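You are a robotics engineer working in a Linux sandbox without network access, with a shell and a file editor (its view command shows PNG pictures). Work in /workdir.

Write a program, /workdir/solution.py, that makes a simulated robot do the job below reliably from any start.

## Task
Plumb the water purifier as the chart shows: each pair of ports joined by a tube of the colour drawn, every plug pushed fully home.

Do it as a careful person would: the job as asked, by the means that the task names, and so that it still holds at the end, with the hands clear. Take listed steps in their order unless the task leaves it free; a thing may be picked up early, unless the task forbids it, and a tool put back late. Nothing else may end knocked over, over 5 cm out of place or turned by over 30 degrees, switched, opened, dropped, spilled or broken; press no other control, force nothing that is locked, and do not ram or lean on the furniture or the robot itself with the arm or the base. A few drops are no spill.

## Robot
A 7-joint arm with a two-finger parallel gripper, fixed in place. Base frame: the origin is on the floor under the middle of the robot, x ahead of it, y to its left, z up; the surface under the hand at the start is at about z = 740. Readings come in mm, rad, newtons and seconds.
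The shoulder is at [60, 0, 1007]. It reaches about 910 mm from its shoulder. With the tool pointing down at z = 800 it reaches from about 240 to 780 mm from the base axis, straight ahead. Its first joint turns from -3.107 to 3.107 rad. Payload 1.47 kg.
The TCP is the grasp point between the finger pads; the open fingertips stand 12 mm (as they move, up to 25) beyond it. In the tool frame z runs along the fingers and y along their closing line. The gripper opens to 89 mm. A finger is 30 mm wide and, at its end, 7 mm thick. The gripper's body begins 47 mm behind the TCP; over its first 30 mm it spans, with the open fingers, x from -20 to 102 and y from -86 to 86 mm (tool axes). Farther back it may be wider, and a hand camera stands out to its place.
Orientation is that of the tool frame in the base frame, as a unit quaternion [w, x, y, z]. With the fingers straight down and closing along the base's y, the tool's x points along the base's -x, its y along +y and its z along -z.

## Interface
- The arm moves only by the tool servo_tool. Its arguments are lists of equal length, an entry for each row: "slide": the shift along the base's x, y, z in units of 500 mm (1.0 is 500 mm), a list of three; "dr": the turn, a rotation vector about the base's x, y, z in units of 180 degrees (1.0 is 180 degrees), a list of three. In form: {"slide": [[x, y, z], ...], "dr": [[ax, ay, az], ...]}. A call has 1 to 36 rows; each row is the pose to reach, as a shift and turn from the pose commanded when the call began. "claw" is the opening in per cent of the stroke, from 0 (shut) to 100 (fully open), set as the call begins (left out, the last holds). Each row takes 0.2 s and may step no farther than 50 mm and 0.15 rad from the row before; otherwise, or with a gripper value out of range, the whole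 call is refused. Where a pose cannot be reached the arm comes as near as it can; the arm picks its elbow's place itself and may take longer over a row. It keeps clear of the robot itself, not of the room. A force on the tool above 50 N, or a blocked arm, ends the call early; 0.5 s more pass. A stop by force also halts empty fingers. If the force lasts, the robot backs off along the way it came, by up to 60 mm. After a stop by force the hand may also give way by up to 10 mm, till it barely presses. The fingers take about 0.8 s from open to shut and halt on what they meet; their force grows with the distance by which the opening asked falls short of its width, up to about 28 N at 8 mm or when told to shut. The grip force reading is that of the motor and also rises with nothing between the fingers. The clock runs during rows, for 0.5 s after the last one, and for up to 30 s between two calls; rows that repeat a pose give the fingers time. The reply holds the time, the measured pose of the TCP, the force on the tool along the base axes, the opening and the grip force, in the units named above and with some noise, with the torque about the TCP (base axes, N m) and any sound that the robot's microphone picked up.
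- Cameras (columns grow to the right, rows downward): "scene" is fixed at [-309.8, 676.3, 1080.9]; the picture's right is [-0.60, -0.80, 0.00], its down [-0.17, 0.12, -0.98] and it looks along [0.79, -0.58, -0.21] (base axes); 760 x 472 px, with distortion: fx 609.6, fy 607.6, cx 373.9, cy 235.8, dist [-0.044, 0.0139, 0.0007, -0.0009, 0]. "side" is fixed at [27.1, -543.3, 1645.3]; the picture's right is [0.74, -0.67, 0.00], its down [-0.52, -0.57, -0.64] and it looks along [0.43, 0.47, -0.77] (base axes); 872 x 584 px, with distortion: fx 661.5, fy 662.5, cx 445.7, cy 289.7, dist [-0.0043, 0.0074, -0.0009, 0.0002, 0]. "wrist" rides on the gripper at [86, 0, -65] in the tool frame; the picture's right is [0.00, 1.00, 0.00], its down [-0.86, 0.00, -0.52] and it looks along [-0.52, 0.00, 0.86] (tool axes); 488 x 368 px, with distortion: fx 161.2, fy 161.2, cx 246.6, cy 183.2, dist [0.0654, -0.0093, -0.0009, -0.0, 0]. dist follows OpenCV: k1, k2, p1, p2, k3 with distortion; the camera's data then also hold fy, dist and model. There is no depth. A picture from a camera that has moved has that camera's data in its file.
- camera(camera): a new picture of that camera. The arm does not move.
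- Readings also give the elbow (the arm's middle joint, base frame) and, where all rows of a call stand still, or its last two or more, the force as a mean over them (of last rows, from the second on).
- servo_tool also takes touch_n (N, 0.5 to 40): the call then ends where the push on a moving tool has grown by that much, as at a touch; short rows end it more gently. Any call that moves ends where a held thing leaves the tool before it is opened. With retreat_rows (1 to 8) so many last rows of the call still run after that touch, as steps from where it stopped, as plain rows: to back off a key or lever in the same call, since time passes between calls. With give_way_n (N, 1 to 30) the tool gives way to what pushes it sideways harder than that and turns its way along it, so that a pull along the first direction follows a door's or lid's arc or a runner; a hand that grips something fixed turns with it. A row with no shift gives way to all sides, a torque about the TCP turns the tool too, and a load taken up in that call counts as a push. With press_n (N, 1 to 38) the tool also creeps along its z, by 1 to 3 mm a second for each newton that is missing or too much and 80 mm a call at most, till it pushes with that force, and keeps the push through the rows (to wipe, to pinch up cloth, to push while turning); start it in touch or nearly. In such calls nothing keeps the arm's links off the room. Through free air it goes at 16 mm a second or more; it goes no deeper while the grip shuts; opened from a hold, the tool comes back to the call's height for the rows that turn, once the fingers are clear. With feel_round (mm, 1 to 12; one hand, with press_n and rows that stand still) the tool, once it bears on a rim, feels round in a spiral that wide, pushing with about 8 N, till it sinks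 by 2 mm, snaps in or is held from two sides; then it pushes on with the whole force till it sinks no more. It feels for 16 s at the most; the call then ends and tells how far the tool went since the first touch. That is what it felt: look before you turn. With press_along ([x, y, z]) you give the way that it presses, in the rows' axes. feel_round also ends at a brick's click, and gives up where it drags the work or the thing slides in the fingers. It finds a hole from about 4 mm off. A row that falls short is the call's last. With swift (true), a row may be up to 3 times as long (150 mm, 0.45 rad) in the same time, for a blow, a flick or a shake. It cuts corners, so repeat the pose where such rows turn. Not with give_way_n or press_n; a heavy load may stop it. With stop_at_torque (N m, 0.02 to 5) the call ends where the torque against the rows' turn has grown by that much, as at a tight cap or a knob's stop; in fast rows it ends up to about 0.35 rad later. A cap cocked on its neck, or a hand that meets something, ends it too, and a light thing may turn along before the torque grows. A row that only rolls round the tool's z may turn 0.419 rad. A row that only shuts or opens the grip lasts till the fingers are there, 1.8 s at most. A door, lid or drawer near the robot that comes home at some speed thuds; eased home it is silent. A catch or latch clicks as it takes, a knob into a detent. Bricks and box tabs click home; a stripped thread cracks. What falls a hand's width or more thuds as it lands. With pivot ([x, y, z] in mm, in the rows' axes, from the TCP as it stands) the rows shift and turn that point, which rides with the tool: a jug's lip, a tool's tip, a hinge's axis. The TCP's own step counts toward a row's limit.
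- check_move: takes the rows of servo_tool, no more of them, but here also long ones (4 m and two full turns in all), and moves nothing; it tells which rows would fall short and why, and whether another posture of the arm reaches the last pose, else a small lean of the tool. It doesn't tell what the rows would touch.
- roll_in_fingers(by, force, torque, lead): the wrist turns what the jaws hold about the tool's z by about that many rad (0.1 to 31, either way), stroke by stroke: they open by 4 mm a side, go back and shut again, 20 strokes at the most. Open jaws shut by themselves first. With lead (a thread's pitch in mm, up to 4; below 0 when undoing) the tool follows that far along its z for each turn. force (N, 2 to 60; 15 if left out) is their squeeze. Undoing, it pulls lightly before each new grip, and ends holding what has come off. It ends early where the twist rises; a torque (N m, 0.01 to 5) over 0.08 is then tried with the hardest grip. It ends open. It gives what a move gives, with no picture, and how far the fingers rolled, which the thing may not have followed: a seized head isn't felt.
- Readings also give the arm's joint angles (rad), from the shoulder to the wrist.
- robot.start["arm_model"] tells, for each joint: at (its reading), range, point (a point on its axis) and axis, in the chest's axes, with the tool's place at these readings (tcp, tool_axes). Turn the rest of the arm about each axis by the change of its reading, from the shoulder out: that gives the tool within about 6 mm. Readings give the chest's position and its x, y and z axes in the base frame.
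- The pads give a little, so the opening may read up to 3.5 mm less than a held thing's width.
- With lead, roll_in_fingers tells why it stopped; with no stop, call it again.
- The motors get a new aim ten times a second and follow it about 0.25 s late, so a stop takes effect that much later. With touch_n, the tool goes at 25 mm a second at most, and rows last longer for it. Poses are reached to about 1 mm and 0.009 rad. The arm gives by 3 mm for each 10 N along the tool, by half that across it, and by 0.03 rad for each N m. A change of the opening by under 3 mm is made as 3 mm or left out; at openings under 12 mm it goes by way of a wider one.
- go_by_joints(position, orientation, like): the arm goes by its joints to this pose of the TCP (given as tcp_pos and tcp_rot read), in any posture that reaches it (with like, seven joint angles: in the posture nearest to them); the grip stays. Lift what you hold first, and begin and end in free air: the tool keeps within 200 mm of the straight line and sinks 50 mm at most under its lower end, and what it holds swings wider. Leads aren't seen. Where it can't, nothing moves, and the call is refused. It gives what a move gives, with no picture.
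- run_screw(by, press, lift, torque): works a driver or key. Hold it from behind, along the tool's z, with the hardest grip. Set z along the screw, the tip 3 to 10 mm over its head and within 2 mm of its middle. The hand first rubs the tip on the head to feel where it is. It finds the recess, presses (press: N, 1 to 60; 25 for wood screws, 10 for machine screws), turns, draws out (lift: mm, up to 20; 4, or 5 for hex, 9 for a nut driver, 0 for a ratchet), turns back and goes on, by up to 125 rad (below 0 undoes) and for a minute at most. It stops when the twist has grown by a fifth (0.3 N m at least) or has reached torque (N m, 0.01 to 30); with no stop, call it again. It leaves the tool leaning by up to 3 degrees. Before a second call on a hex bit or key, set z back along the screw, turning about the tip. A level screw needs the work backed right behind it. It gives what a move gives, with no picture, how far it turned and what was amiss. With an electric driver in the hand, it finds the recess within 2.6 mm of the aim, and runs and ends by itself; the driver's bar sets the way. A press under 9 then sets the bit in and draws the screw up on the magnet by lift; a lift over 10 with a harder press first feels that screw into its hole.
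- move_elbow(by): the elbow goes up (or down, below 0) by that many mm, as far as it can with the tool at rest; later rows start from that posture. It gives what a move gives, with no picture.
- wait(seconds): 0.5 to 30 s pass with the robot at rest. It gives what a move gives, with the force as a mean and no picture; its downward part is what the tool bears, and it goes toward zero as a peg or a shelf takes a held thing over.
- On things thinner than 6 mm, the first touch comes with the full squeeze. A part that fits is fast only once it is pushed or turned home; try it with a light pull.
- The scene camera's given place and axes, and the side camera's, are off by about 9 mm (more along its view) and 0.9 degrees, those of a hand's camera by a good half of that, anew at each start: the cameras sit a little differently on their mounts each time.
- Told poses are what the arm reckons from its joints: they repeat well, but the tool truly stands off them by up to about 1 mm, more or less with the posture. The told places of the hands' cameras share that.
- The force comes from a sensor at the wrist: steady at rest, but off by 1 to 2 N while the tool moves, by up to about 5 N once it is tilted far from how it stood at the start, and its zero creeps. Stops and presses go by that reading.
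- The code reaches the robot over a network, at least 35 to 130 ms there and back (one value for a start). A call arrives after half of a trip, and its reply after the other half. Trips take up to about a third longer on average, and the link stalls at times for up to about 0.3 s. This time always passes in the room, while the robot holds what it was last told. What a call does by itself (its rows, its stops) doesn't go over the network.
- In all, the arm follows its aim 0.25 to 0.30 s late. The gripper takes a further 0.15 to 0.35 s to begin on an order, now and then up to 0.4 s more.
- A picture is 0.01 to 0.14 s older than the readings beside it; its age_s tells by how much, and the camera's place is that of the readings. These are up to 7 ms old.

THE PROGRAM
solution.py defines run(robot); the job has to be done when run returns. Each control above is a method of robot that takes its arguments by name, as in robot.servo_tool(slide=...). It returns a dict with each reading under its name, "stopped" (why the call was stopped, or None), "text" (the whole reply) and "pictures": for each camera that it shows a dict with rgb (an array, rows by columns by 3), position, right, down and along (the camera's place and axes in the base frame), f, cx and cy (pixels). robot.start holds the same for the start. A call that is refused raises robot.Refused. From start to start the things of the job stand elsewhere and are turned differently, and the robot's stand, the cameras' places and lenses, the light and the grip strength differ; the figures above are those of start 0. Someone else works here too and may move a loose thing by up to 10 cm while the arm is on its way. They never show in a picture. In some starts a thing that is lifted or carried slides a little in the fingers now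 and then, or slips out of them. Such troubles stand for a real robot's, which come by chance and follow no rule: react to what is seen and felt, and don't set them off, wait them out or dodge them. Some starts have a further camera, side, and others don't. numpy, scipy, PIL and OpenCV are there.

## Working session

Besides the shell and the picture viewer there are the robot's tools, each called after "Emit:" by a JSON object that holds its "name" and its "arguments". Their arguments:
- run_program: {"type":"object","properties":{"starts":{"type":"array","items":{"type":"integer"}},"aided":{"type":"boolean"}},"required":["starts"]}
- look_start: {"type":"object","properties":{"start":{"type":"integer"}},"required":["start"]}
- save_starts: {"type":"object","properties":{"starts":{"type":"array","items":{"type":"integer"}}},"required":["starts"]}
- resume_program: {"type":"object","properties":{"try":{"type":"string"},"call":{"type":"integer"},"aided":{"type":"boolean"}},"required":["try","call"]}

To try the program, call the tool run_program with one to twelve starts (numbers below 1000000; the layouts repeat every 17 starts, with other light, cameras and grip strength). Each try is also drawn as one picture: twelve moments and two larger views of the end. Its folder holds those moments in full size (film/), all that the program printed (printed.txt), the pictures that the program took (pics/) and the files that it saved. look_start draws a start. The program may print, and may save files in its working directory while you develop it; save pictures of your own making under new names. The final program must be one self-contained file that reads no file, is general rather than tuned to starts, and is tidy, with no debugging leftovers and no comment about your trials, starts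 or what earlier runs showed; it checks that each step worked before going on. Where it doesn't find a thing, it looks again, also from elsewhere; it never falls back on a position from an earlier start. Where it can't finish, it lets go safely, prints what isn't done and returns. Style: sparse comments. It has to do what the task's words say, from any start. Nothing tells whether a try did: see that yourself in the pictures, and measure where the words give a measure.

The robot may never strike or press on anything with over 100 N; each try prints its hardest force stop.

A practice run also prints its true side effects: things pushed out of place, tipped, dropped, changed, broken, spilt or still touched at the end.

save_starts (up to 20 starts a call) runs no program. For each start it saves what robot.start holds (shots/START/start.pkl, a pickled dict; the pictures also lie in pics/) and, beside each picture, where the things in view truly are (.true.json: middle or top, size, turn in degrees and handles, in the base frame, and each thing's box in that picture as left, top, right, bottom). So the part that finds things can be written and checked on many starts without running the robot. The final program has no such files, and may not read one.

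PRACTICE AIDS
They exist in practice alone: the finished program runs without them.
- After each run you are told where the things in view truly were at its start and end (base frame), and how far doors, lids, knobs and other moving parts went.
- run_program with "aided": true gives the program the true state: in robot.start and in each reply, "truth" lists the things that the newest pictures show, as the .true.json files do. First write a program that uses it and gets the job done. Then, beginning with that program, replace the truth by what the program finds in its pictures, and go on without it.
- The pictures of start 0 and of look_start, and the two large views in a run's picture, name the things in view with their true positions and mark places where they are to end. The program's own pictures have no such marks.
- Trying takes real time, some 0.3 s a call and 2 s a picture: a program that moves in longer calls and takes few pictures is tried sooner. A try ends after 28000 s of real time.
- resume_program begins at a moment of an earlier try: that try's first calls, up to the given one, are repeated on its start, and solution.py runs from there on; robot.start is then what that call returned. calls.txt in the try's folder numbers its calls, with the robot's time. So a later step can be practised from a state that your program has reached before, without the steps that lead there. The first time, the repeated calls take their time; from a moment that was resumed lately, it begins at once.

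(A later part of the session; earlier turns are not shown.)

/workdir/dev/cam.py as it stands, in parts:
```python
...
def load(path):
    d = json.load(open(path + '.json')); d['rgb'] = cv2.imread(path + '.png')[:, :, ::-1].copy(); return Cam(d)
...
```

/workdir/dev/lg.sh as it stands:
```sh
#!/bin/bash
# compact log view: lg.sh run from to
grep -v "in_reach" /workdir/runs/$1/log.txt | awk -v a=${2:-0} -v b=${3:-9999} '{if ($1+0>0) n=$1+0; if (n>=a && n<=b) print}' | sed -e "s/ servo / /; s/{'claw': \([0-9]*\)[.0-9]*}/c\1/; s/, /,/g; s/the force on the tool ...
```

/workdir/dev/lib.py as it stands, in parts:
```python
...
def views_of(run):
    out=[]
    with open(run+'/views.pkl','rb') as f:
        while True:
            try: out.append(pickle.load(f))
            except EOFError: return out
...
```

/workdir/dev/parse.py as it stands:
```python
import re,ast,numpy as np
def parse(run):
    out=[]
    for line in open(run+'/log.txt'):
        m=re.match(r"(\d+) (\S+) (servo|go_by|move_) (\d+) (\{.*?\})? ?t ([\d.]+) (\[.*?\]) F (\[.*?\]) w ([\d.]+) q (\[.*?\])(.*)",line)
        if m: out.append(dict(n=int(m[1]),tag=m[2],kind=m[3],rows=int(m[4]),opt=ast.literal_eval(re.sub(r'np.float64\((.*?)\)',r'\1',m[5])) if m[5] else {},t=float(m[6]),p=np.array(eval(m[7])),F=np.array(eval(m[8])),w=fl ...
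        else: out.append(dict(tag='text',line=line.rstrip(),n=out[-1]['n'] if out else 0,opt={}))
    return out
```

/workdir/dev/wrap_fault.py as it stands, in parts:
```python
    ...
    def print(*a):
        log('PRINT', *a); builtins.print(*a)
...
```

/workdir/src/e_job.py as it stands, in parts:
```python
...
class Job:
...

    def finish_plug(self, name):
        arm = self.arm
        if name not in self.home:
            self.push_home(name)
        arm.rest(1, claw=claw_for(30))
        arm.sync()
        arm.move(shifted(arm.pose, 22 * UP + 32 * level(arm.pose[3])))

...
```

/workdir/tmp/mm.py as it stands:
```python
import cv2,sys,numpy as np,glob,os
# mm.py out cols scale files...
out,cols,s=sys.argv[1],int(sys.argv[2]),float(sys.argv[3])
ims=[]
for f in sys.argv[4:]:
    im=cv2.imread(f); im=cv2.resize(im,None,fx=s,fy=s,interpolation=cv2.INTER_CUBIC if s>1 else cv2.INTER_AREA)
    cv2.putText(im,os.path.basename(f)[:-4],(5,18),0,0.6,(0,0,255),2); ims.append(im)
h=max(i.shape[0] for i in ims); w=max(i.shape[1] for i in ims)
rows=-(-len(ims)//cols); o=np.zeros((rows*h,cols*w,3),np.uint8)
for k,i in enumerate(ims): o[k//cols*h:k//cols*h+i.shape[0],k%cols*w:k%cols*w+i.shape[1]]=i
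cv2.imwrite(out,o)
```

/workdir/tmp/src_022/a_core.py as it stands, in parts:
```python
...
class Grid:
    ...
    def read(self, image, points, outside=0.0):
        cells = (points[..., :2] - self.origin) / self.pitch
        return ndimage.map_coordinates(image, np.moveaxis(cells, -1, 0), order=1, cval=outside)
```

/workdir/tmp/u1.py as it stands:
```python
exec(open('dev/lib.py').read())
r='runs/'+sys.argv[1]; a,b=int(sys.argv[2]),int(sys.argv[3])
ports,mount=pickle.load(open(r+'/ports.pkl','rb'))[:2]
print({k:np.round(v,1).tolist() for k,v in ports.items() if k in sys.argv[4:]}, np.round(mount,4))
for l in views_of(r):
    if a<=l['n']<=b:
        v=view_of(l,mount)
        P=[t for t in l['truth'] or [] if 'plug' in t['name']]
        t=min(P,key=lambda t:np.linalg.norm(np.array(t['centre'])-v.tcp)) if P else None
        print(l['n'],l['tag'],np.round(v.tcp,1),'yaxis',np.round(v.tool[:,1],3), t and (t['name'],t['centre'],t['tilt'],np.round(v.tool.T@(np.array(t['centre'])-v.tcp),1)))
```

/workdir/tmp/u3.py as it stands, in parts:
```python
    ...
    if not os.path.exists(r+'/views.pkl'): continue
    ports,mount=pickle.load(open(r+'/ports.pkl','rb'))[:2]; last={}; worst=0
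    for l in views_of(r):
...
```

View /workdir/tmp/a.png

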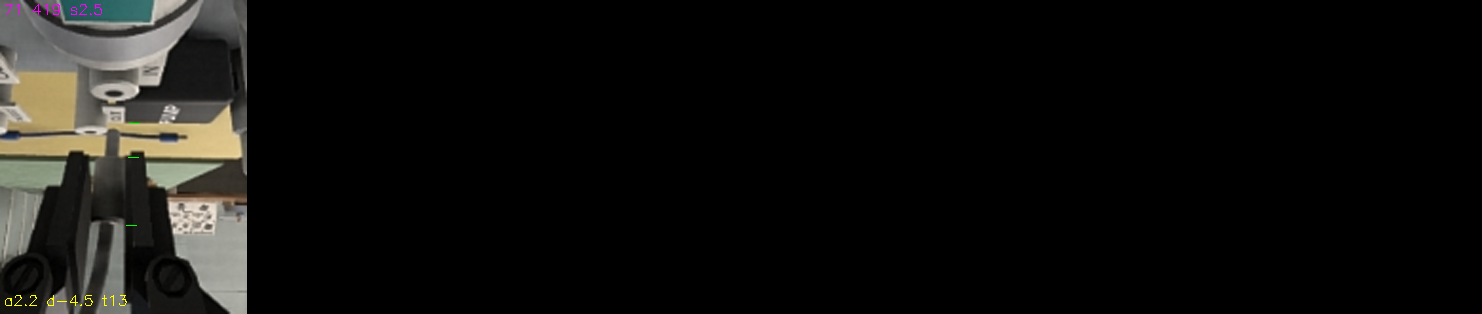

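```bash
cd /workdir && cat tmp/t5.py; python tmp/t5.py 'runs/02[124]_*' | cut -c1-220 | tail -30; python tmp/mm.py tmp/a.png 3 0.62 runs/024_start69/film/0[4-9]*.png
```

```text
import sys,glob; exec(open('dev/parse.py').read())
# per seating: probes (depth), presses (sink, tug), snap stage
for r in sorted(glob.glob(sys.argv[1])):
    L=parse(r); print(r); s=''
    for i,l in enumerate(L):
        if l['tag']=='text':
            x=l['line']
            if x.startswith(('PLUMB','SECOND','AGAIN')):
                if s.count(' ')>3: print(s)
                a=eval(x[x.index('('):x.index(')')+1]) if '(' in x else (0,x[6:16],x[6:16]); s='  %d %s %s:'%(l['n'],x[0],a[1 if x[0]=='P' else 2][:12].replace(' ','_'))
            if 'held_plug' in x: s+=' [%.1f]'%((np.array(eval(x.split(None,1)[1]))-([-8.5,0,23.4] if ' P ' in s else [-6.8,0,20.7]))@[.643,0,.766])
            if 'hole_beside' in x and float(x.split()[-1])<.15: s+=' nohole'
            if x.startswith('PRINT'): s+=' !'+x[16:45]
        elif l['tag']=='seat' and 'touch_n' in l['opt']: s+=' d%.1f'%(L[i-1]['p'][2]-5-l['p'][2])+('' if l['rest'] else '~'); free=L[i-1]['F'][2]
        elif l['tag']=='press_in' and l['opt'].get('press_n')==20: s+=' s%.1f'%(L[i-1]['p'][2]-l['p'][2])
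        elif l['tag']=='press_in' and not l['opt']: s+=' t%.1f'%(l['F'][2]-free)
        if l['tag'] in('push_home','press_in') and 'snap' in l['rest']: s+=' SNAP%s'%l['opt'].get('press_n','step')+'!'*('limit' in l['rest'])
        if l['tag']=='push_home' and l['opt'].get('claw')==0 and not 4<l['w']<6: s+=' w%.1f'%l['w']
    print(s)
  1219 S SUPPLY: !the free plug was not seen cl
  1240 S SUPPLY: !the free plug was not seen cl
  1262 P TASTE_OUT: !a move ended early: stopped i
  1274 P TASTE_OUT: !a move ended early: stopped i
  1285 S SUPPLY: [-1.5] d6.6~ s2.5 t0.1 t0.0 t0.0 nohole [-2.0] d7.2~ s1.5 t-0.1 t-0.2 t0.1 [-2.0] d5.8~ s1.7 t-0.1 t-0.5 t-0.3 [-1.0] d7.0~ s0.7 t-0.1 t0.0 t-0.2 [-2.5] d6.1~ s0.3 t0.0 t0.1 t-0.3 [-2.5] d4.2 s1.7 t-0.2 
runs/024_start81
  22 P WASTE: [-1.5] d3.8 s8.1 t-3.3 SNAP31!
  44 S RESTRICTOR_I: !injected seat failure
  60 S RESTRICTOR_I: !the free plug was not seen cl
  67 S RESTRICTOR_I: !the tube's free end had swung
  75 S RESTRICTOR_I: [-1.5] d1.7 d2.7 s9.5 t-3.4 SNAP31
  104 P MEMBRANE_OUT: [-1.5] d5.6 s7.3 t-4.4 SNAP31
  130 S TASTE_IN: !the tube's free end had swung
  138 S TASTE_IN: [1.0] d0.4 d0.4 d4.1 s7.3 t-3.8 SNAP31
  172 P DRAIN: [-3.0] d3.6 s9.2 t-4.3 SNAP22
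  193 S RESTRICTOR_O: !injected drop
  210 S RESTRICTOR_O: [-1.5] d0.8 d1.1 d1.4 d0.4 d-0.1 d-0.1 [-1.5] d3.2 s7.3 t-1.5 t-3.4 SNAP38
  260 P SEDIMENT_OUT: [-1.5] d0.9 d2.2 s10.0 t-5.5 SNAP38!
  286 S CARBON_IN: [0.0] d3.1 s8.7 t-5.6 SNAP31
  318 P CARBON_OUT: [-1.5] d5.0 s7.7 t-5.8 SNAP31
  340 S PUMP_IN: [-2.5] d1.4 d-0.7 d4.0 s9.9 SNAP20
  366 P SEDIMENT_IN: !the arm cannot follow the way
  374 P MEMBRANE_IN: !injected seat failure
  388 P TASTE_OUT: [-2.0] d3.3 s7.4 t-1.4 t-3.3 SNAP38
  412 S FAUCET: [-0.5] d4.3 s6.9 t-2.6 SNAP31
  439 P MEMBRANE_IN: [0.0] d4.7 s10.9 SNAP20
  455 S PUMP_OUT: [-2.0] d4.1 s7.5 t-3.2 SNAP31
  483 P SEDIMENT_IN: !the arm cannot follow the way
  491 P SEDIMENT_IN: [1.5] d3.1 s7.5 t-4.2 SNAP38
  515 S SUPPLY: [0.0] d2.4 s10.5 t-6.7 SNAP22
```

View /workdir/tmp/a.png

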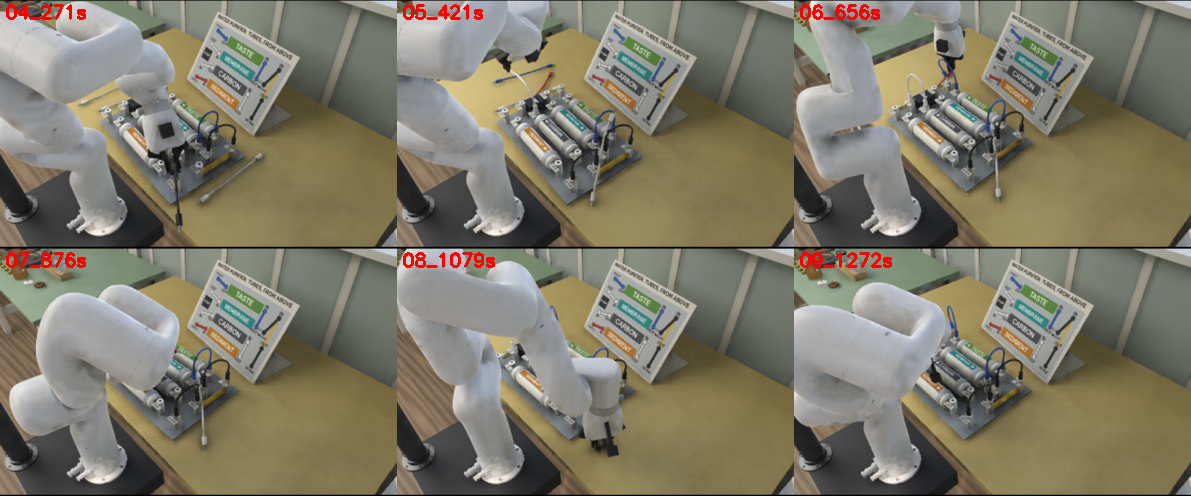

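```bash
cd /workdir && W=200 dev/lg.sh 024_start69 686 707 | grep -v "^ "; W=200 dev/lg.sh 024_start69 783 818 | grep -v "^ "; grep -c repose runs/024_start69/log.txt; grep REFUSED runs/02*/log.txt | cut -c1-200 | head
```

```text
686 recover 1 c36 t 1062.1 [567.3,444.9,773.9] F [0.2,1.3,-0.1] w 31.4 q [1.46,1.04,-0.89,1.94,-0.42,-0.41,1.23]
687 recover 1  t 1063.1 [567.9,444.9,799.1] F [-0.1,1.3,-0.5] w 31.4 q [1.46,0.96,-0.89,1.96,-0.46,-0.37,1.21]
688 rise 4  t 1064.5 [567.2,444.8,972.3] F [0.0,1.6,-0.6] w 31.4 q [1.38,0.42,-0.75,1.97,-0.61,0.03,0.98]
689 go 13 c100 t 1068.5 [371.1,-261.2,974.5] F [-1.0,0.8,-0.7] w 88.8 q [0.86,-0.94,-1.09,2.28,-1.04,1.52,1.78]
690 repose go_by 0  t 1071.7 [369.4,-262.5,974.2] F [-1.0,0.8,-0.8] w 88.8 q [-0.59,-0.31,-0.01,2.38,-0.26,0.96,1.18]
691 view_side pic
CHOOSE white(0.0) cpu 51
LAYOUT white [[308.0,-136.0],[421.0,69.0]] cpu 52
692 go 8 c56 t 1075.8 [302.5,-146.7,816.1] F [-0.7,0.2,-0.3] w 50.0 q [-0.57,-0.35,0.03,2.88,0.02,0.61,1.51]
693 lay_out pic
694 go 1 c33 t 1077.2 [301.3,-145.3,788.6] F [-0.9,0.7,-0.3] w 30.0 q [-0.57,-0.25,0.04,2.91,0.02,0.48,1.51]
695 close_on 4 {touch_n: 5} t 1078.7 [301.1,-145.7,766.6] F [-0.6,0.5,-0.4] w 30.0 q [-0.57,-0.14,0.04,2.92,0.01,0.38,1.51]
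696 close_on 1 c0 t 1080.1 [301.1,-145.7,766.6] F [-0.5,0.5,-0.3] w 13.7 q [-0.57,-0.14,0.04,2.92,0.01,0.38,1.51]
697 go 26  t 1085.9 [460.7,-331.7,767.0] F [-0.5,0.4,-0.8] w 14.1 q [-0.48,0.48,-0.22,2.04,0.16,0.64,-0.13]
698 lay_out 1 c33 t 1087.1 [460.4,-331.4,766.8] F [-0.8,0.7,-0.5] w 30.3 q [-0.48,0.48,-0.22,2.04,0.16,0.64,-0.13]
699 rise 5  t 1089.5 [461.1,-331.6,971.1] F [-0.5,0.4,-0.6] w 30.3 q [-0.44,0.17,-0.28,1.83,0.05,1.15,-0.05]
700 go 13 c100 t 1093.5 [420.5,382.0,975.0] F [-0.5,0.3,-0.4] w 88.8 q [0.42,0.05,0.35,2.02,0.18,0.9,-0.83]
701 view_side pic
CHOOSE red(0.0) white(0.0) cpu 53
PLUMB (white,MEMBRANE IN,PUMP OUT) cost 0 at [531. 383. 747.] grip -3 heading -94 cpu 53
702 go 13 c33 t 1099.3 [476.9,386.0,819.2] F [-0.1,1.4,-0.7] w 30.3 q [0.44,0.47,0.53,2.13,-1.68,0.87,2.29]
703 find_again pic
705 go 2 c33 t 1100.6 [513.4,385.1,795.4] F [-0.4,1.7,-0.2] w 30.3 q [0.44,0.58,0.48,2.02,-1.74,0.87,2.29] stopped in row 2: the force on the tool passed its limit at 50 N (the readings are from after
PRINT retrying: a move ended early: stopped in row 2: the force on the tool passed its limit at 50 N (the readings are from after the stop); the commanded pose is now the measured one
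706 recover 1 c36 t 1101.4 [513.2,385.0,795.3] F [0.3,2.5,0.0] w 30.0 q [0.44,0.58,0.48,2.02,-1.74,0.87,2.29]
707 recover 1  t 1102.2 [512.6,384.4,819.8] F [0.0,1.5,-1.0] w 30.3 q [0.42,0.52,0.5,2.04,-1.69,0.85,2.24]
783 recover 1  t 1228.0 [265.9,29.6,873.2] F [-1.1,0.6,-1.0] w 31.8 q [0.94,-0.8,-0.49,2.9,-0.64,1.31,-0.6]
784 rise 3  t 1229.2 [265.2,29.6,971.9] F [-0.8,0.7,-0.9] w 31.8 q [0.97,-0.92,-0.36,2.68,-0.51,1.62,-0.67]
785 go 9 c100 t 1232.4 [426.7,476.2,974.5] F [-0.4,0.4,-0.4] w 88.8 q [1.23,0.32,-0.42,1.7,0.33,0.98,-0.81]
786 view_side pic
CHOOSE red(0.0) white(0.0) cpu 57
PLUMB (white,MEMBRANE IN,PUMP OUT) cost 25 at [532. 384. 747.] grip -2 heading -94 cpu 58
787 go 13 c33 t 1237.8 [477.5,384.8,819.0] F [-0.4,3.0,-0.7] w 30.0 q [1.65,0.57,-0.83,2.15,-1.29,0.33,2.25]
788 find_again pic
790 go 2 c33 t 1239.2 [515.1,387.4,795.3] F [-9.5,3.4,10.9] w 30.3 q [1.52,0.7,-0.78,2.03,-1.25,0.27,2.22]
PRINT retrying: a move ended early: None
791 recover 1 c36 t 1241.0 [516.3,389.6,794.7] F [-7.1,5.8,7.1] w 32.6 q [1.52,0.7,-0.78,2.02,-1.25,0.27,2.22]
792 recover 1  t 1242.9 [519.9,384.7,815.4] F [0.1,1.4,-1.1] w 32.9 q [1.52,0.64,-0.8,2.04,-1.25,0.28,2.19]
793 rise 4  t 1244.3 [519.9,384.2,972.2] F [-0.1,1.5,-1.2] w 32.9 q [1.53,0.22,-0.73,2.05,-1.04,0.59,1.71]
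794 go 10 c100 t 1246.9 [311.5,-107.2,974.0] F [-0.9,0.6,-1.1] w 88.8 q [0.87,-1.12,-0.74,2.59,-0.85,1.69,2.15]
795 repose go_by 0  t 1249.0 [311.6,-107.8,974.7] F [-0.8,0.9,-0.8] w 88.8 q [-0.23,-0.76,0.02,2.67,-0.25,1.2,1.52]
796 view_side pic
CHOOSE  cpu 60
797 go 14 c100 t 1254.5 [410.9,399.8,973.9] F [0.0,0.3,-0.8] w 88.8 q [0.68,0.04,0.15,2.05,0.08,0.82,-0.29]
798 go 4 c100 t 1255.9 [425.8,477.9,973.7] F [-0.2,0.7,-0.2] w 88.8 q [0.69,0.3,0.21,1.71,0.1,0.94,-0.66]
799 view_side pic
CHOOSE red(0.0) white(0.0) cpu 61
PLUMB (red,SEDIMENT IN,SUPPLY) cost 35 at [584. 447. 747.] grip 15 heading -94 cpu 62
800 go 12 c33 t 1261.3 [530.5,433.3,818.1] F [0.2,1.4,-0.7] w 30.0 q [1.69,0.95,-1.12,2.02,-0.92,-0.26,1.84]
801 find_again pic
803 go 2 c33 t 1262.5 [571.4,444.6,790.1] F [0.2,1.1,-0.6] w 30.0 q [1.51,1.03,-1.01,1.84,-0.89,-0.24,1.81]
804 close_on 4 {touch_n: 5} t 1264.0 [571.7,444.6,768.4] F [0.3,1.3,-0.4] w 30.0 q [1.52,1.12,-1.03,1.83,-0.83,-0.28,1.83]
805 close_on 1 c0 t 1265.2 [571.7,444.1,768.1] F [0.4,1.1,-0.7] w 14.1 q [1.52,1.12,-1.03,1.83,-0.83,-0.29,1.82]
806 go 28  t 1271.7 [280.3,216.8,860.6] F [0.1,0.2,0.1] w 14.1 q [1.04,-0.69,-0.56,3.08,0.74,0.32,1.49]
807 sight pic
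808 go 1  t 1272.9 [276.7,218.5,852.5] F [0.4,0.5,0.3] w 14.1 q [1.15,-0.7,-0.68,3.11,0.65,0.25,1.54]
809 seat 6 {touch_n: 4} t 1274.8 [276.6,218.5,843.6] F [0.1,0.7,0.4] w 14.1 q [1.23,-0.68,-0.75,3.11,0.69,0.19,1.49] stopped in row 6: touch
810 press_in 8 {press_n: 20,give_way_n: 2} t 1277.0 [276.9,219.1,842.0] F [0.8,0.2,15.8] w 14.1 q [1.29,-0.71,-0.86,3.11,0.71,0.17,1.42]
811 press_in 4 {press_n: 1.5,give_way_n: 2} t 1277.8 [276.7,219.1,841.9] F [0.2,-0.2,0.5] w 14.1 q [1.28,-0.71,-0.86,3.11,0.72,0.17,1.42] stopped in row 1: the arm was blocked (arm near the robots bod
812 press_in 3  t 1279.0 [277.1,219.0,843.2] F [0.5,0.6,0.1] w 14.1 q [1.27,-0.71,-0.84,3.11,0.71,0.18,1.43]
813 press_in 3  t 1279.7 [277.1,219.0,843.2] F [0.6,0.5,-0.1] w 14.1 q [1.27,-0.71,-0.84,3.11,0.71,0.18,1.43] stopped in row 1: the arm was blocked (arm near the robots body); the commanded pose is no
814 press_in 3  t 1280.9 [277.1,219.1,844.7] F [0.3,0.3,0.2] w 14.1 q [1.26,-0.71,-0.83,3.11,0.71,0.19,1.43]
815 go 1  t 1281.5 [277.1,219.1,844.7] F [0.4,0.5,0.1] w 14.1 q [1.26,-0.71,-0.83,3.11,0.71,0.19,1.43] stopped in row 1: the arm was blocked (arm near the robots body); the commanded pose is now the m
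816 back_along 29  t 1288.1 [571.7,444.3,774.3] F [0.3,1.4,-0.8] w 14.1 q [1.53,1.1,-1.02,1.85,-0.78,-0.28,1.76]
PRINT retrying: a move ended early: stopped in row 1: the arm was blocked (arm near the robots body); the commanded pose is now the measured one
817 recover 1 c36 t 1289.3 [571.8,444.2,774.2] F [0.5,1.3,-0.8] w 31.4 q [1.53,1.1,-1.02,1.85,-0.78,-0.28,1.76]
818 recover 1  t 1290.3 [571.3,443.9,798.5] F [0.2,1.3,-0.8] w 31.4 q [1.52,1.01,-1.0,1.87,-0.82,-0.24,1.73]
23
runs/022_start64/log.txt:579 repose go_by_joints REFUSED it found no way there; nothing moved
runs/024_start81/log.txt:289 repose go_by_joints REFUSED it found no way there; nothing moved
runs/024_start81/log.txt:293 repose go_by_joints REFUSED it found no way there; nothing moved
```

```bash
cd /workdir && W=200 dev/lg.sh 024_start69 470 512 | cut -c1-210; python tmp/u1.py 024_start69 475 700 "SEDIMENT IN" SUPPLY | cut -c1-170; python tmp/t5.py 'runs/0[12][19]_start35' | grep -i "SEDIMENT_IN\|SUPPLY"
```

```text
470 go 7 c100 t 798.7 [419.2,382.7,975.4] F [-0.5,0.6,0.1] w 88.4 q [0.55,0.05,0.22,2.02,0.2,0.9,-0.84]
471 view_side pic
CHOOSE red(0.0) white(1.0) cpu 48
PLUMB (red,SEDIMENT IN,SUPPLY) cost 8 at [578. 450. 747.] grip 25 heading -94 cpu 48
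472 go 11 c33 t 804.2 [528.6,426.9,818.7] F [0.5,1.4,0.0] w 29.6 q [1.65,0.95,-1.1,2.12,-0.65,-0.47,1.43]
473 find_again pic
    lying_plug [579.48,449.83,746.71] [0.92,0.39,0.0] 1.41
475 go 2 c33 t 805.4 [568.5,444.7,791.0] F [0.1,1.5,-0.3] w 29.6 q [1.49,1.04,-0.99,1.93,-0.62,-0.41,1.45]
476 close_on 4 {touch_n: 5} t 806.9 [568.1,444.9,768.3] F [0.2,1.5,-0.1] w 29.6 q [1.49,1.11,-0.98,1.91,-0.56,-0.44,1.45]
477 close_on 1 c0 t 808.3 [568.2,444.8,768.3] F [0.1,1.3,0.0] w 14.1 q [1.49,1.11,-0.98,1.91,-0.56,-0.44,1.44]
478 go 28  t 814.5 [279.8,216.0,861.8] F [0.4,0.4,-0.1] w 13.7 q [1.01,-0.68,-0.52,3.08,0.76,0.35,1.48]
479 sight pic
    hole_beside [279.43,238.35,808.54] 0.17000000178813934
    held_plug [-10.08,-0.2,21.53]
480 go 1  t 815.8 [277.9,217.5,852.1] F [0.4,0.6,0.3] w 13.7 q [1.13,-0.68,-0.65,3.09,0.71,0.27,1.5]
481 seat 6 {touch_n: 4} t 817.6 [278.4,217.8,843.6] F [0.0,0.4,1.4] w 13.7 q [1.23,-0.67,-0.76,3.1,0.68,0.21,1.5] stopped in row 6: touch
482 press_in 8 {press_n: 20,give_way_n: 2} t 819.8 [280.3,217.4,841.5] F [0.5,1.6,16.3] w 14.1 q [1.3,-0.71,-0.89,3.1,0.7,0.17,1.4]
483 press_in 4 {press_n: 1.5,give_way_n: 2} t 821.2 [277.8,217.4,842.4] F [2.0,0.6,2.7] w 14.1 q [1.25,-0.7,-0.82,3.11,0.69,0.19,1.45]
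484 press_in 3  t 822.5 [276.8,216.9,844.1] F [0.1,0.4,0.2] w 14.1 q [1.23,-0.7,-0.79,3.1,0.68,0.21,1.46]
485 press_in 3  t 823.7 [276.9,217.1,846.0] F [0.2,0.3,0.0] w 14.1 q [1.21,-0.7,-0.77,3.1,0.68,0.22,1.48]
486 press_in 3  t 824.9 [276.6,217.4,846.9] F [0.4,0.4,0.1] w 14.1 q [1.2,-0.7,-0.76,3.1,0.68,0.23,1.48]
487 go 1  t 825.7 [276.8,217.4,860.4] F [0.1,0.4,0.0] w 14.1 q [1.07,-0.71,-0.61,3.1,0.62,0.32,1.59]
488 sight pic
    hole_beside [279.02,238.37,808.7] 0.14000000059604645
    held_plug [-10.4,-0.6,21.14]
489 go 1  t 826.6 [278.5,219.4,849.2] F [0.0,0.2,0.5] w 14.1 q [1.18,-0.67,-0.7,3.09,0.68,0.24,1.52]
490 seat 6 {touch_n: 4} t 828.2 [278.2,219.8,842.8] F [0.3,0.2,0.7] w 13.7 q [1.24,-0.66,-0.76,3.09,0.7,0.21,1.49] stopped in row 5: touch
491 go 1  t 829.0 [278.0,219.7,846.4] F [0.0,0.2,0.0] w 13.7 q [1.2,-0.67,-0.72,3.09,0.69,0.23,1.51]
492 go 1  t 829.8 [278.5,214.4,849.4] F [0.4,0.5,0.1] w 13.7 q [1.14,-0.69,-0.7,3.1,0.66,0.26,1.51]
493 seat 6 {touch_n: 4} t 831.6 [279.8,214.7,842.4] F [0.4,0.1,0.6] w 14.1 q [1.21,-0.67,-0.76,3.1,0.7,0.22,1.46] stopped in row 6: touch
494 go 1  t 832.4 [279.0,214.4,846.0] F [0.7,0.7,0.1] w 13.7 q [1.17,-0.68,-0.72,3.1,0.68,0.24,1.48]
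495 go 1  t 833.2 [279.0,221.8,849.6] F [0.6,0.2,0.1] w 13.7 q [1.2,-0.67,-0.71,3.09,0.7,0.23,1.5]
496 seat 6 {touch_n: 4} t 834.9 [279.9,222.2,842.6] F [0.2,0.6,0.9] w 13.7 q [1.27,-0.65,-0.78,3.08,0.73,0.19,1.46] stopped in row 6: touch
497 go 1  t 835.8 [278.5,221.6,846.1] F [0.4,0.4,0.1] w 13.7 q [1.23,-0.66,-0.74,3.09,0.72,0.21,1.48]
498 go 1  t 836.5 [278.8,224.9,849.2] F [0.3,0.4,-0.1] w 13.7 q [1.23,-0.66,-0.72,3.08,0.72,0.22,1.5]
499 seat 6 {touch_n: 4} t 838.4 [279.0,225.3,841.5] F [-0.2,0.9,0.5] w 13.7 q [1.31,-0.65,-0.8,3.08,0.75,0.17,1.45] stopped in row 6: touch
500 press_in 8 {press_n: 20,give_way_n: 2} t 840.6 [279.6,226.6,832.3] F [3.5,6.3,6.8] w 13.7 q [1.46,-0.68,-0.97,3.08,0.8,0.08,1.35]
501 press_in 4 {press_n: 1.5,give_way_n: 2} t 842.0 [276.8,226.4,832.3] F [1.8,1.1,1.7] w 13.7 q [1.43,-0.67,-0.93,3.08,0.8,0.1,1.38]
502 press_in 3  t 843.5 [277.0,226.4,834.3] F [0.5,0.4,0.4] w 13.7 q [1.42,-0.69,-0.94,3.1,0.71,0.08,1.44]
503 press_in 3  t 844.7 [277.0,226.6,835.7] F [0.5,0.5,0.2] w 13.7 q [1.41,-0.69,-0.92,3.1,0.7,0.09,1.45]
504 press_in 3  t 845.9 [276.9,226.7,837.6] F [0.5,0.2,0.0] w 13.7 q [1.39,-0.69,-0.9,3.1,0.7,0.1,1.46]
505 go 1  t 846.7 [277.4,225.5,857.8] F [0.3,0.2,0.1] w 13.7 q [1.17,-0.7,-0.66,3.09,0.64,0.24,1.59]
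506 sight pic
    hole_beside [278.03,238.46,808.74] 0.17000000178813934
    held_plug [-8.48,0.0,23.44]
507 go 1  t 847.6 [276.1,212.8,853.8] F [0.3,0.3,0.2] w 13.7 q [1.09,-0.72,-0.65,3.12,0.61,0.28,1.56]
508 seat 6 {touch_n: 4} t 850.0 [276.2,212.6,842.8] F [-0.1,0.2,1.0] w 13.7 q [1.19,-0.7,-0.77,3.12,0.6,0.21,1.54] stopped in row 6: touch
509 press_in 8 {press_n: 20,give_way_n: 2} t 852.2 [277.4,210.7,840.9] F [-0.5,-2.0,17.8] w 14.1 q [1.24,-0.73,-0.9,3.12,0.62,0.2,1.44]
510 press_in 4 {press_n: 1.5,give_way_n: 2} t 853.6 [273.2,210.7,840.1] F [-0.3,0.4,1.4] w 13.7 q [1.21,-0.73,-0.84,3.14,0.61,0.2,1.47]
511 press_in 3  t 854.8 [273.1,210.5,842.4] F [0.2,0.5,0.4] w 13.7 q [1.19,-0.73,-0.82,3.14,0.6,0.22,1.48]
512 press_in 3  t 856.0 [273.1,210.6,843.6] F [0.2,0.5,0.3] w 13.7 q [1.18,-0.74,-0.81,3.14,0.6,0.22,1.49]
{'SUPPLY': [273.7, 307.0, 806.7], 'SEDIMENT IN': [281.5, 238.2, 806.7]} [-4.56 -1.03 -0.07 -0.01  0.    0.01]
479 sight [279.8 216.  861.8] yaxis [-1.    0.08  0.  ] ('red tube plug', [281.0, 238.0, 844.0], 1, array([-5.5,  0.4, 27.8]))
488 sight [276.8 217.4 860.4] yaxis [-1.    0.07  0.01] ('red tube plug', [279.0, 239.0, 843.0], 3, array([-5.6, -0.7, 27.2]))
506 sight [277.4 225.5 857.8] yaxis [-1.    0.08 -0.01] ('red tube plug', [279.0, 249.0, 840.0], 7, array([-6.7,  0.3, 28.7]))
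515 sight [273.  210.8 863.2] yaxis [-1.    0.08 -0.  ] ('red tube plug', [275.0, 234.0, 846.0], 7, array([-7. , -0.1, 28.1]))
517 sight [276.9 217.  863.5] yaxis [-1.    0.08 -0.  ] ('red tube plug', [279.0, 240.0, 847.0], 7, array([-7.3, -0.2, 27.4]))
526 sight [276.4 215.3 859.9] yaxis [-1.    0.07  0.  ] ('red tube plug', [278.0, 239.0, 844.0], 9, array([-7.9,  0.1, 27.5]))
535 sight [277.8 220.5 856.1] yaxis [-1.    0.07 -0.  ] ('red tube plug', [280.0, 245.0, 841.0], 17, array([-9.2, -0.4, 27.4]))
544 sight [273.8 215.5 857.8] yaxis [-1.    0.08  0.  ] ('red tube plug', [276.0, 241.0, 843.0], 27, array([-10.1,  -0.2,  27.8]))
553 sight [275.  219.1 857.1] yaxis [-1.    0.07 -0.  ] ('red tube plug', [277.0, 245.0, 842.0], 27, array([-10.3,  -0.1,  28.2]))
562 sight [274.8 221.3 856.1] yaxis [-1.    0.08 -0.  ] ('red tube plug', [277.0, 247.0, 842.0], 27, array([-10.8,  -0.2,  27.3]))
571 sight [276.8 213.6 855.7] yaxis [-1.    0.07 -0.  ] ('red tube plug', [279.0, 240.0, 841.0], 31, array([-10.8,  -0.3,  28.3]))
573 sight [278.9 216.4 855.5] yaxis [-1.    0.07 -0.  ] ('red tube plug', [281.0, 243.0, 841.0], 31, array([-11.1,  -0.2,  28.3]))
582 sight [276.4 214.  856.1] yaxis [-1.    0.07 -0.  ] ('red tube plug', [279.0, 240.0, 842.0], 31, array([-11.1,  -0.7,  27.5]))
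591 sight [275.8 215.5 858.7] yaxis [-1.    0.07  0.  ] ('red tube plug', [278.0, 242.0, 844.0], 30, array([-11.2,  -0.2,  28.2]))
600 sight [275.9 212.8 861.2] yaxis [-1.    0.07  0.  ] ('red tube plug', [278.0, 239.0, 847.0], 32, array([-10.9,  -0.3,  27.8]))
609 sight [276.5 217.6 858.3] yaxis [-1.    0.07 -0.  ] ('red tube plug', [279.0, 244.0, 844.0], 32, array([-11.3,  -0.5,  27.9]))
618 sight [273.5 219.7 857.9] yaxis [-1.    0.08  0.  ] ('red tube plug', [276.0, 246.0, 844.0], 35, array([-11.4,  -0.4,  27.6]))
627 sight [273.8 212.9 857.6] yaxis [-1.    0.08  0.  ] ('red tube plug', [276.0, 240.0, 844.0], 35, array([-12.1,  -0.2,  27.9]))
629 sight [278.4 216.5 857.5] yaxis [-1.    0.08  0.  ] ('red tube plug', [280.0, 243.0, 844.0], 35, array([-11.7,   0.4,  27.4]))
638 sight [273.5 215.7 857.9] yaxis [-1.    0.07  0.  ] ('red tube plug', [275.0, 242.0, 844.0], 35, array([-11.3,   0.3,  27.6]))
647 sight [274.9 220.5 859.9] yaxis [-1.    0.07  0.  ] ('red tube plug', [277.0, 247.0, 846.0], 35, array([-11.5,  -0.2,  27.7]))
656 sight [273.7 213.  856. ] yaxis [-1.    0.07  0.  ] ('red tube plug', [276.0, 239.0, 843.0], 35, array([-11.6,  -0.3,  26.7]))
665 sight [274.8 220.8 857.5] yaxis [-1.    0.08  0.  ] ('red tube plug', [277.0, 247.0, 845.0], 36, array([-12. ,  -0.1,  26.5]))
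674 sight [274.9 221.7 856.1] yaxis [-1.    0.08 -0.  ] ('red tube plug', [277.0, 249.0, 844.0], 43, array([-13.1,   0.1,  26.9]))
683 sight [272.6 213.  863.6] yaxis [-1.    0.08 -0.  ] ('red tube plug', [275.0, 240.0, 851.0], 43, array([-12.6,  -0.3,  27.1]))
691 view_side [ 369.4 -262.5  974.2] yaxis [-1.    0.07 -0.  ] ('white tube plug', [304.0, -144.0, 748.0], 73, array([-164.5,   74.3,  192.1]))
693 lay_out [ 302.5 -146.7  816.1] yaxis [-0.88  0.47  0.  ] ('white tube plug', [304.0, -144.0, 748.0], 73, array([-3.1, -0.3, 68.1]))
  417 P SEDIMENT_IN: [0.5] d3.5 s8.1 t-4.4 SNAP38
  440 S SUPPLY: [-2.5] d1.7 d4.2 s6.7 t-3.3 SNAP38
```

```bash
cd /workdir && cat dev/parse.py; cat > tmp/u4.py <<'E'
import sys,glob; exec(open('dev/parse.py').read())
import collections
rows=[]
for r in sorted(sum([glob.glob('runs/'+g) for g in ('019_*','021_*','022_*','023_*','024_*')],[])):
    L=parse(r); cur=None
    for i,l in enumerate(L):
        if l['tag']=='text':
            x=l['line']
            if x.startswith(('PLUMB','SECOND')):
                a=eval(x[x.index('('):x.index(')')+1]); cur=dict(r=r[5:8]+r[-2:],n=l['n'],k=x[0],name=a[1 if x[0]=='P' else 2],probes=0,presses=0,ok=False,cl=[],hole=[]); rows.append(cur)
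            if cur and 'hole_beside' in x: cur['cl'].append(float(x.split()[-1])); cur['hole'].append(eval(x[x.index('['):x.index(']')+1]))
        elif cur and l['tag']=='seat' and 'touch_n' in l['opt']:
            cur['probes']+=1; cur.setdefault('j4',l['q'][3]); cur.setdefault('w',l['w'])
        elif cur and l['tag']=='press_in' and l['opt'].get('press_n')==20: cur['presses']+=1
        elif cur and l['tag'] in('push_home','finish_plug'): cur['ok']=True
rows=[x for x in rows if x['probes']]
import pickle
for k in 'PS':
    R=[x for x in rows if x['k']==k]; print(k,len(R),'probes',sorted(collections.Counter(x['probes'] for x in R if x['ok']).items()),'presses',sorted(collections.Counter(x['presses'] for x in R if x['ok']).items()),'fail',sum(not x['ok'] for x in R))
for x in rows:
    ports=pickle.load(open(glob.glob('runs/%s_start%s'%(x['r'][:3],x['r'][3:]))[0]+'/ports.pkl','rb'))[0]
    x['d']=np.array(x['hole'][0])-ports[x['name']]
    if x['probes']>4 or x['j4']>2.8 or not x['ok'] or x['cl'][0]<0.3 or np.abs(x['d']).max()>2.2: print(x['r'],x['n'],x['k'],x['name'],x['probes'],x['presses'],x['ok'],'j4',x['j4'],'w',x['w'],'cl',round(x['cl'][0],2),np.round(x['d'],1))
print(np.percentile([np.hypot(*x['d'][:2]) for x in rows],[50,90,99]),np.percentile([x['d'][2] for x in rows],[1,10,50,90,99]))
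E
python tmp/u4.py
```

```text
import re,ast,numpy as np
def parse(run):
    out=[]
    for line in open(run+'/log.txt'):
        m=re.match(r"(\d+) (\S+) (servo|go_by|move_) (\d+) (\{.*?\})? ?t ([\d.]+) (\[.*?\]) F (\[.*?\]) w ([\d.]+) q (\[.*?\])(.*)",line)
        if m: out.append(dict(n=int(m[1]),tag=m[2],kind=m[3],rows=int(m[4]),opt=ast.literal_eval(re.sub(r'np.float64\((.*?)\)',r'\1',m[5])) if m[5] else {},t=float(m[6]),p=np.array(eval(m[7])),F=np.array(eval(m[8])),w=float(m[9]),q=np.array(eval(m[10])),rest=m[11].strip()))
        else: out.append(dict(tag='text',line=line.rstrip(),n=out[-1]['n'] if out else 0,opt={}))
    return out
P 172 probes [(1, 143), (2, 9), (3, 11), (5, 1), (7, 3), (24, 1)] presses [(1, 165), (3, 1), (5, 1), (8, 1)] fail 4
S 169 probes [(1, 104), (2, 30), (3, 21), (4, 2), (6, 3), (7, 4), (9, 1)] presses [(1, 161), (2, 4)] fail 4
01935 29 P DRAIN 1 1 True j4 2.83 w 13.6 cl 0.49 [-0.1  0.   0. ]
01935 260 P SEDIMENT OUT 1 1 True j4 2.83 w 13.6 cl 0.55 [ 0.3 -0.   0.1]
01935 417 P SEDIMENT IN 1 1 True j4 3.13 w 13.9 cl 0.56 [ 0.1 -0.  -0.1]
01937 242 S PUMP IN 7 2 True j4 2.32 w 13.5 cl 0.54 [-0.2 -0.1  0.1]
02160 73 P WASTE 7 1 True j4 1.89 w 13.7 cl 0.42 [-0.4 -0.  -0.1]
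02163 277 P DRAIN 7 1 True j4 2.32 w 14.0 cl 0.59 [0.1 0.  0.1]
02163 318 S RESTRICTOR OUT 7 1 True j4 2.02 w 14.0 cl 0.61 [-0.  -0.  -0.5]
02253 73 P DRAIN 1 1 True j4 2.82 w 13.7 cl 0.55 [-0.5  0.1 -0.1]
02253 96 S RESTRICTOR OUT 2 1 True j4 2.84 w 14.0 cl 0.54 [-0.6 -0.2  0. ]
02253 139 P SEDIMENT OUT 1 1 True j4 2.83 w 14.0 cl 0.64 [-0.  0.  0.]
02253 403 P SEDIMENT IN 1 1 True j4 3.0 w 13.7 cl 0.59 [0.3 0.  0.1]
02264 106 S TASTE IN 6 2 True j4 2.34 w 13.6 cl 0.59 [ 0.2 -0.  -0.1]
02264 307 S CARBON IN 3 1 True j4 2.87 w 14.0 cl 0.57 [-0.1 -0.  -0.2]
02264 340 P CARBON OUT 1 1 True j4 2.81 w 13.6 cl 0.59 [-0.2 -0.   0.1]
02264 513 P SEDIMENT IN 1 1 True j4 3.06 w 14.0 cl 0.57 [-0.2 -0.  -0.1]
02364 148 P DRAIN 1 1 True j4 2.89 w 14.0 cl 0.59 [-0.2  0.1 -0.1]
02364 163 S RESTRICTOR OUT 3 1 True j4 2.85 w 13.6 cl 0.55 [-0.1 -0.  -0.4]
02366 133 P MEMBRANE OUT 7 1 True j4 2.2 w 13.4 cl 0.43 [ 0.2 -0.   0.4]
02468 22 P DRAIN 3 1 True j4 2.86 w 13.6 cl 0.69 [ 0.5 -0.   0.2]
02468 298 P SEDIMENT IN 1 1 True j4 2.83 w 13.9 cl 0.7 [ 0.3 -0.  -0.1]
02468 384 S PUMP IN 7 1 True j4 1.98 w 13.9 cl 0.63 [ 0.5 -0.  -0.1]
02469 156 P DRAIN 1 1 True j4 2.86 w 14.1 cl 0.53 [-0.1  0.   0.1]
02469 178 S RESTRICTOR OUT 3 1 True j4 2.92 w 13.7 cl 0.52 [ 0.3  0.1 -0.1]
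02469 333 S FAUCET 1 1 True j4 1.04 w 14.1 cl 0.18 [-1.2  0.3 -1.6]
02469 470 P SEDIMENT IN 24 21 False j4 3.1 w 13.7 cl 0.17 [-2.   0.2  1.8]
02469 728 P SEDIMENT OUT 5 5 True j4 2.84 w 14.1 cl 0.06 [-1.8  0.1 -0.7]
02469 798 P SEDIMENT IN 1 1 False j4 3.11 w 14.1 cl 0.17 [-3.7  0.3  3.1]
02469 852 P SEDIMENT IN 24 24 False j4 3.01 w 14.1 cl 0.16 [-0.1  0.   3.6]
02471 325 P MEMBRANE IN 24 10 False j4 1.96 w 14.5 cl 0.65 [-1.2 -0.  -0.4]
02475 45 S RESTRICTOR OUT 6 2 True j4 2.38 w 13.7 cl 0.63 [-0.6  0.1 -0.4]
02475 149 S CARBON IN 6 1 True j4 2.49 w 13.9 cl 0.66 [-0.2  0.   0.2]
02475 329 S PUMP IN 9 1 True j4 2.2 w 13.7 cl 0.64 [-0.2 -0.1 -0.1]
02476 465 S PUMP OUT 2 2 True j4 1.04 w 14.0 cl 0.48 [-3.7  1.5  1.4]
02476 528 P SEDIMENT IN 24 8 True j4 2.7 w 13.7 cl 0.6 [-4.  -0.1 -1.1]
02476 667 S SUPPLY 24 5 False j4 2.13 w 14.0 cl 0.08 [3.7 1.1 2.4]
02476 793 S SUPPLY 24 10 False j4 2.45 w 14.0 cl 0.14 [-2.6 -2.8  3.7]
02476 948 S SUPPLY 24 24 False j4 1.89 w 14.0 cl 0.5 [-3.9  0.9  2.4]
02476 1285 S SUPPLY 24 24 False j4 2.7 w 14.0 cl 0.24 [ 0.9  3.9 -0.8]
02481 172 P DRAIN 1 1 True j4 2.88 w 14.0 cl 0.59 [-0.1  0.  -0.2]
02481 210 S RESTRICTOR OUT 7 1 True j4 2.86 w 14.0 cl 0.61 [ 0.2  0.1 -0.3]
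02481 260 P SEDIMENT OUT 2 1 True j4 2.9 w 14.0 cl 0.61 [-0.1  0.  -0.2]
02481 286 S CARBON IN 1 1 True j4 2.91 w 14.0 cl 0.62 [-0.   0.  -0.2]
02481 318 P CARBON OUT 1 1 True j4 2.81 w 13.7 cl 0.61 [-0.1 -0.  -0.4]
[0.23074929 0.62756285 3.94564425] [-0.91234939 -0.430764   -0.12027571  0.33744709  2.37993293]
```

```bash
cd /workdir && python - <<'E'
exec(open('dev/lib.py').read())
r='runs/024_start69'
ports,mount=pickle.load(open(r+'/ports.pkl','rb'))[:2]; prev=None
for l in views_of(r):
    if l['n']<200 or l['n']>480: continue
    P=sorted((t['centre'] for t in l['truth'] or [] if 'plug' in t['name'] and 809<t['centre'][2]<815 and t['tilt']<3))
    if P!=prev: print(l['n'],l['tag'],l['t'],[p[:2] for p in P])
    prev=P
print({k:np.round(v[:2]).tolist() for k,v in ports.items()})
E
W=170 dev/lg.sh 024_start69 315 336 | cut -c1-190
```

```text
213 view_side 340.0 [[401.0, -15.0], [471.0, -20.0]]
257 find_free_end 417.6 [[350.0, 233.0], [401.0, -15.0], [471.0, -20.0]]
294 view_side 470.0 [[338.0, 303.0], [350.0, 233.0], [401.0, -15.0], [471.0, -20.0]]
335 find_free_end 541.0 [[330.0, 341.0], [348.0, 273.0], [423.0, 30.0], [493.0, 32.0]]
{'SUPPLY': [274.0, 307.0], 'PUMP IN': [339.0, 302.0], 'PUMP OUT': [443.0, 294.0], 'FAUCET': [509.0, 289.0], 'SEDIMENT IN': [281.0, 238.0], 'CARBON OUT': [351.0, 233.0], 'MEMBRANE IN': [421.0, 228.0], 'TASTE OUT': [491.0, 222.0], 'SEDIMENT OUT': [263.0, -5.0], 'CARBON IN': [333.0, -10.0], 'MEMBRANE OUT': [403.0, -16.0], 'TASTE IN': [472.0, -21.0], 'DRAIN': [257.0, -78.0], 'RESTRICTOR OUT': [340.0, -84.0], 'WASTE': [399.0, -62.0], 'RESTRICTOR IN': [474.0, -94.0]}
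315 finish_plug 1  t 507.3 [481.6,178.0,876.5] F [-0.1,0.5,0.4] w 30.0 q [0.54,0.02,-0.27,2.35,0.58,0.73,1.49]
SECOND (blue,TASTE OUT,FAUCET) cpu 35
316 go 16 c100 t 511.1 [492.7,246.1,1020.3] F [0.1,0.7,0.1] w 88.8 q [0.6,-0.06,-0.12,2.0,0.12,1.04,-0.65]
317 go 4 c100 t 512.5 [494.2,255.6,1027.1] F [-0.1,0.6,0.2] w 88.8 q [0.58,-0.03,-0.15,1.95,0.28,1.09,-1.17]
318 find_free_end pic
    standing_tube [504.42,405.05,876.56] [0.06,0.93,-0.35] 3.37
319 go 4  t 514.4 [497.2,284.2,970.3] F [0.4,0.2,0.8] w 88.8 q [0.58,0.02,-0.15,2.12,0.62,0.84,-1.46]
320 repose go_by 0  t 515.4 [497.3,284.2,970.4] F [0.3,0.2,0.7] w 88.8 q [0.58,0.02,-0.15,2.12,0.62,0.84,-1.46]
321 second_plug pic
    hanging_plug [504.73,407.57,872.65] [0.07,0.94,-0.33] 1.8
322 go 3  t 517.6 [503.4,389.0,942.2] F [0.5,0.4,0.7] w 88.8 q [0.66,0.23,-0.05,1.96,0.67,0.72,-1.34]
323 second_plug pic
    hanging_plug [504.59,403.24,881.25] [0.07,0.94,-0.34] 1.81
325 go 2 c56 t 520.3 [504.2,398.7,902.0] F [0.5,0.2,0.7] w 50.0 q [0.66,0.31,-0.02,1.96,0.71,0.64,-1.39]
326 second_plug 1 c0 t 521.7 [504.2,398.7,902.4] F [0.2,0.2,0.4] w 14.1 q [0.66,0.3,-0.02,1.96,0.71,0.64,-1.39]
327 go 15  t 525.3 [513.8,307.2,861.1] F [-0.8,1.2,-0.4] w 14.1 q [0.91,0.95,-0.29,1.0,-0.16,1.8,-0.62]
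FAULT above FAUCET
328 drop 3 c39 t 526.9 [513.5,306.8,860.1] F [-1.2,0.7,-0.5] w 34.8 q [0.91,0.95,-0.29,1.0,-0.16,1.8,-0.62]
329 drop 1 c0 t 532.5 [513.5,306.8,860.1] F [-0.9,0.5,-0.7] w 9.6 q [0.91,0.95,-0.29,1.0,-0.16,1.8,-0.62]
330 back_along 16  t 536.3 [504.2,399.2,903.8] F [0.4,0.8,1.1] w 0.0 q [0.63,0.3,0.01,1.96,0.7,0.64,-1.38]
PRINT retrying: injected drop
331 recover 1 c36 t 537.6 [503.3,398.6,903.0] F [0.4,0.4,0.5] w 31.8 q [0.63,0.3,0.01,1.98,0.7,0.62,-1.38]
332 recover 1  t 538.6 [504.2,406.4,926.2] F [0.4,-0.1,-0.1] w 31.8 q [0.64,0.28,0.0,1.94,0.65,0.66,-1.32]
333 rise 1  t 539.4 [503.8,406.1,968.6] F [0.3,-3.8,-3.6] w 31.8 q [0.64,0.22,-0.01,1.9,0.59,0.75,-1.25]
SECOND (blue,TASTE OUT,FAUCET) cpu 36
334 go 5 c100 t 541.0 [494.2,257.9,1029.9] F [0.1,0.5,0.2] w 88.4 q [0.55,-0.03,-0.11,1.94,0.27,1.1,-1.17]
335 find_free_end pic
    standing_tube [493.37,404.6,866.88] [0.07,0.9,-0.43] 2.11
336 go 5 c100 t 543.2 [503.0,383.2,984.4] F [-0.2,0.6,-0.2] w 88.4 q [0.82,0.52,-0.09,1.28,-0.08,1.48,-0.73]
```

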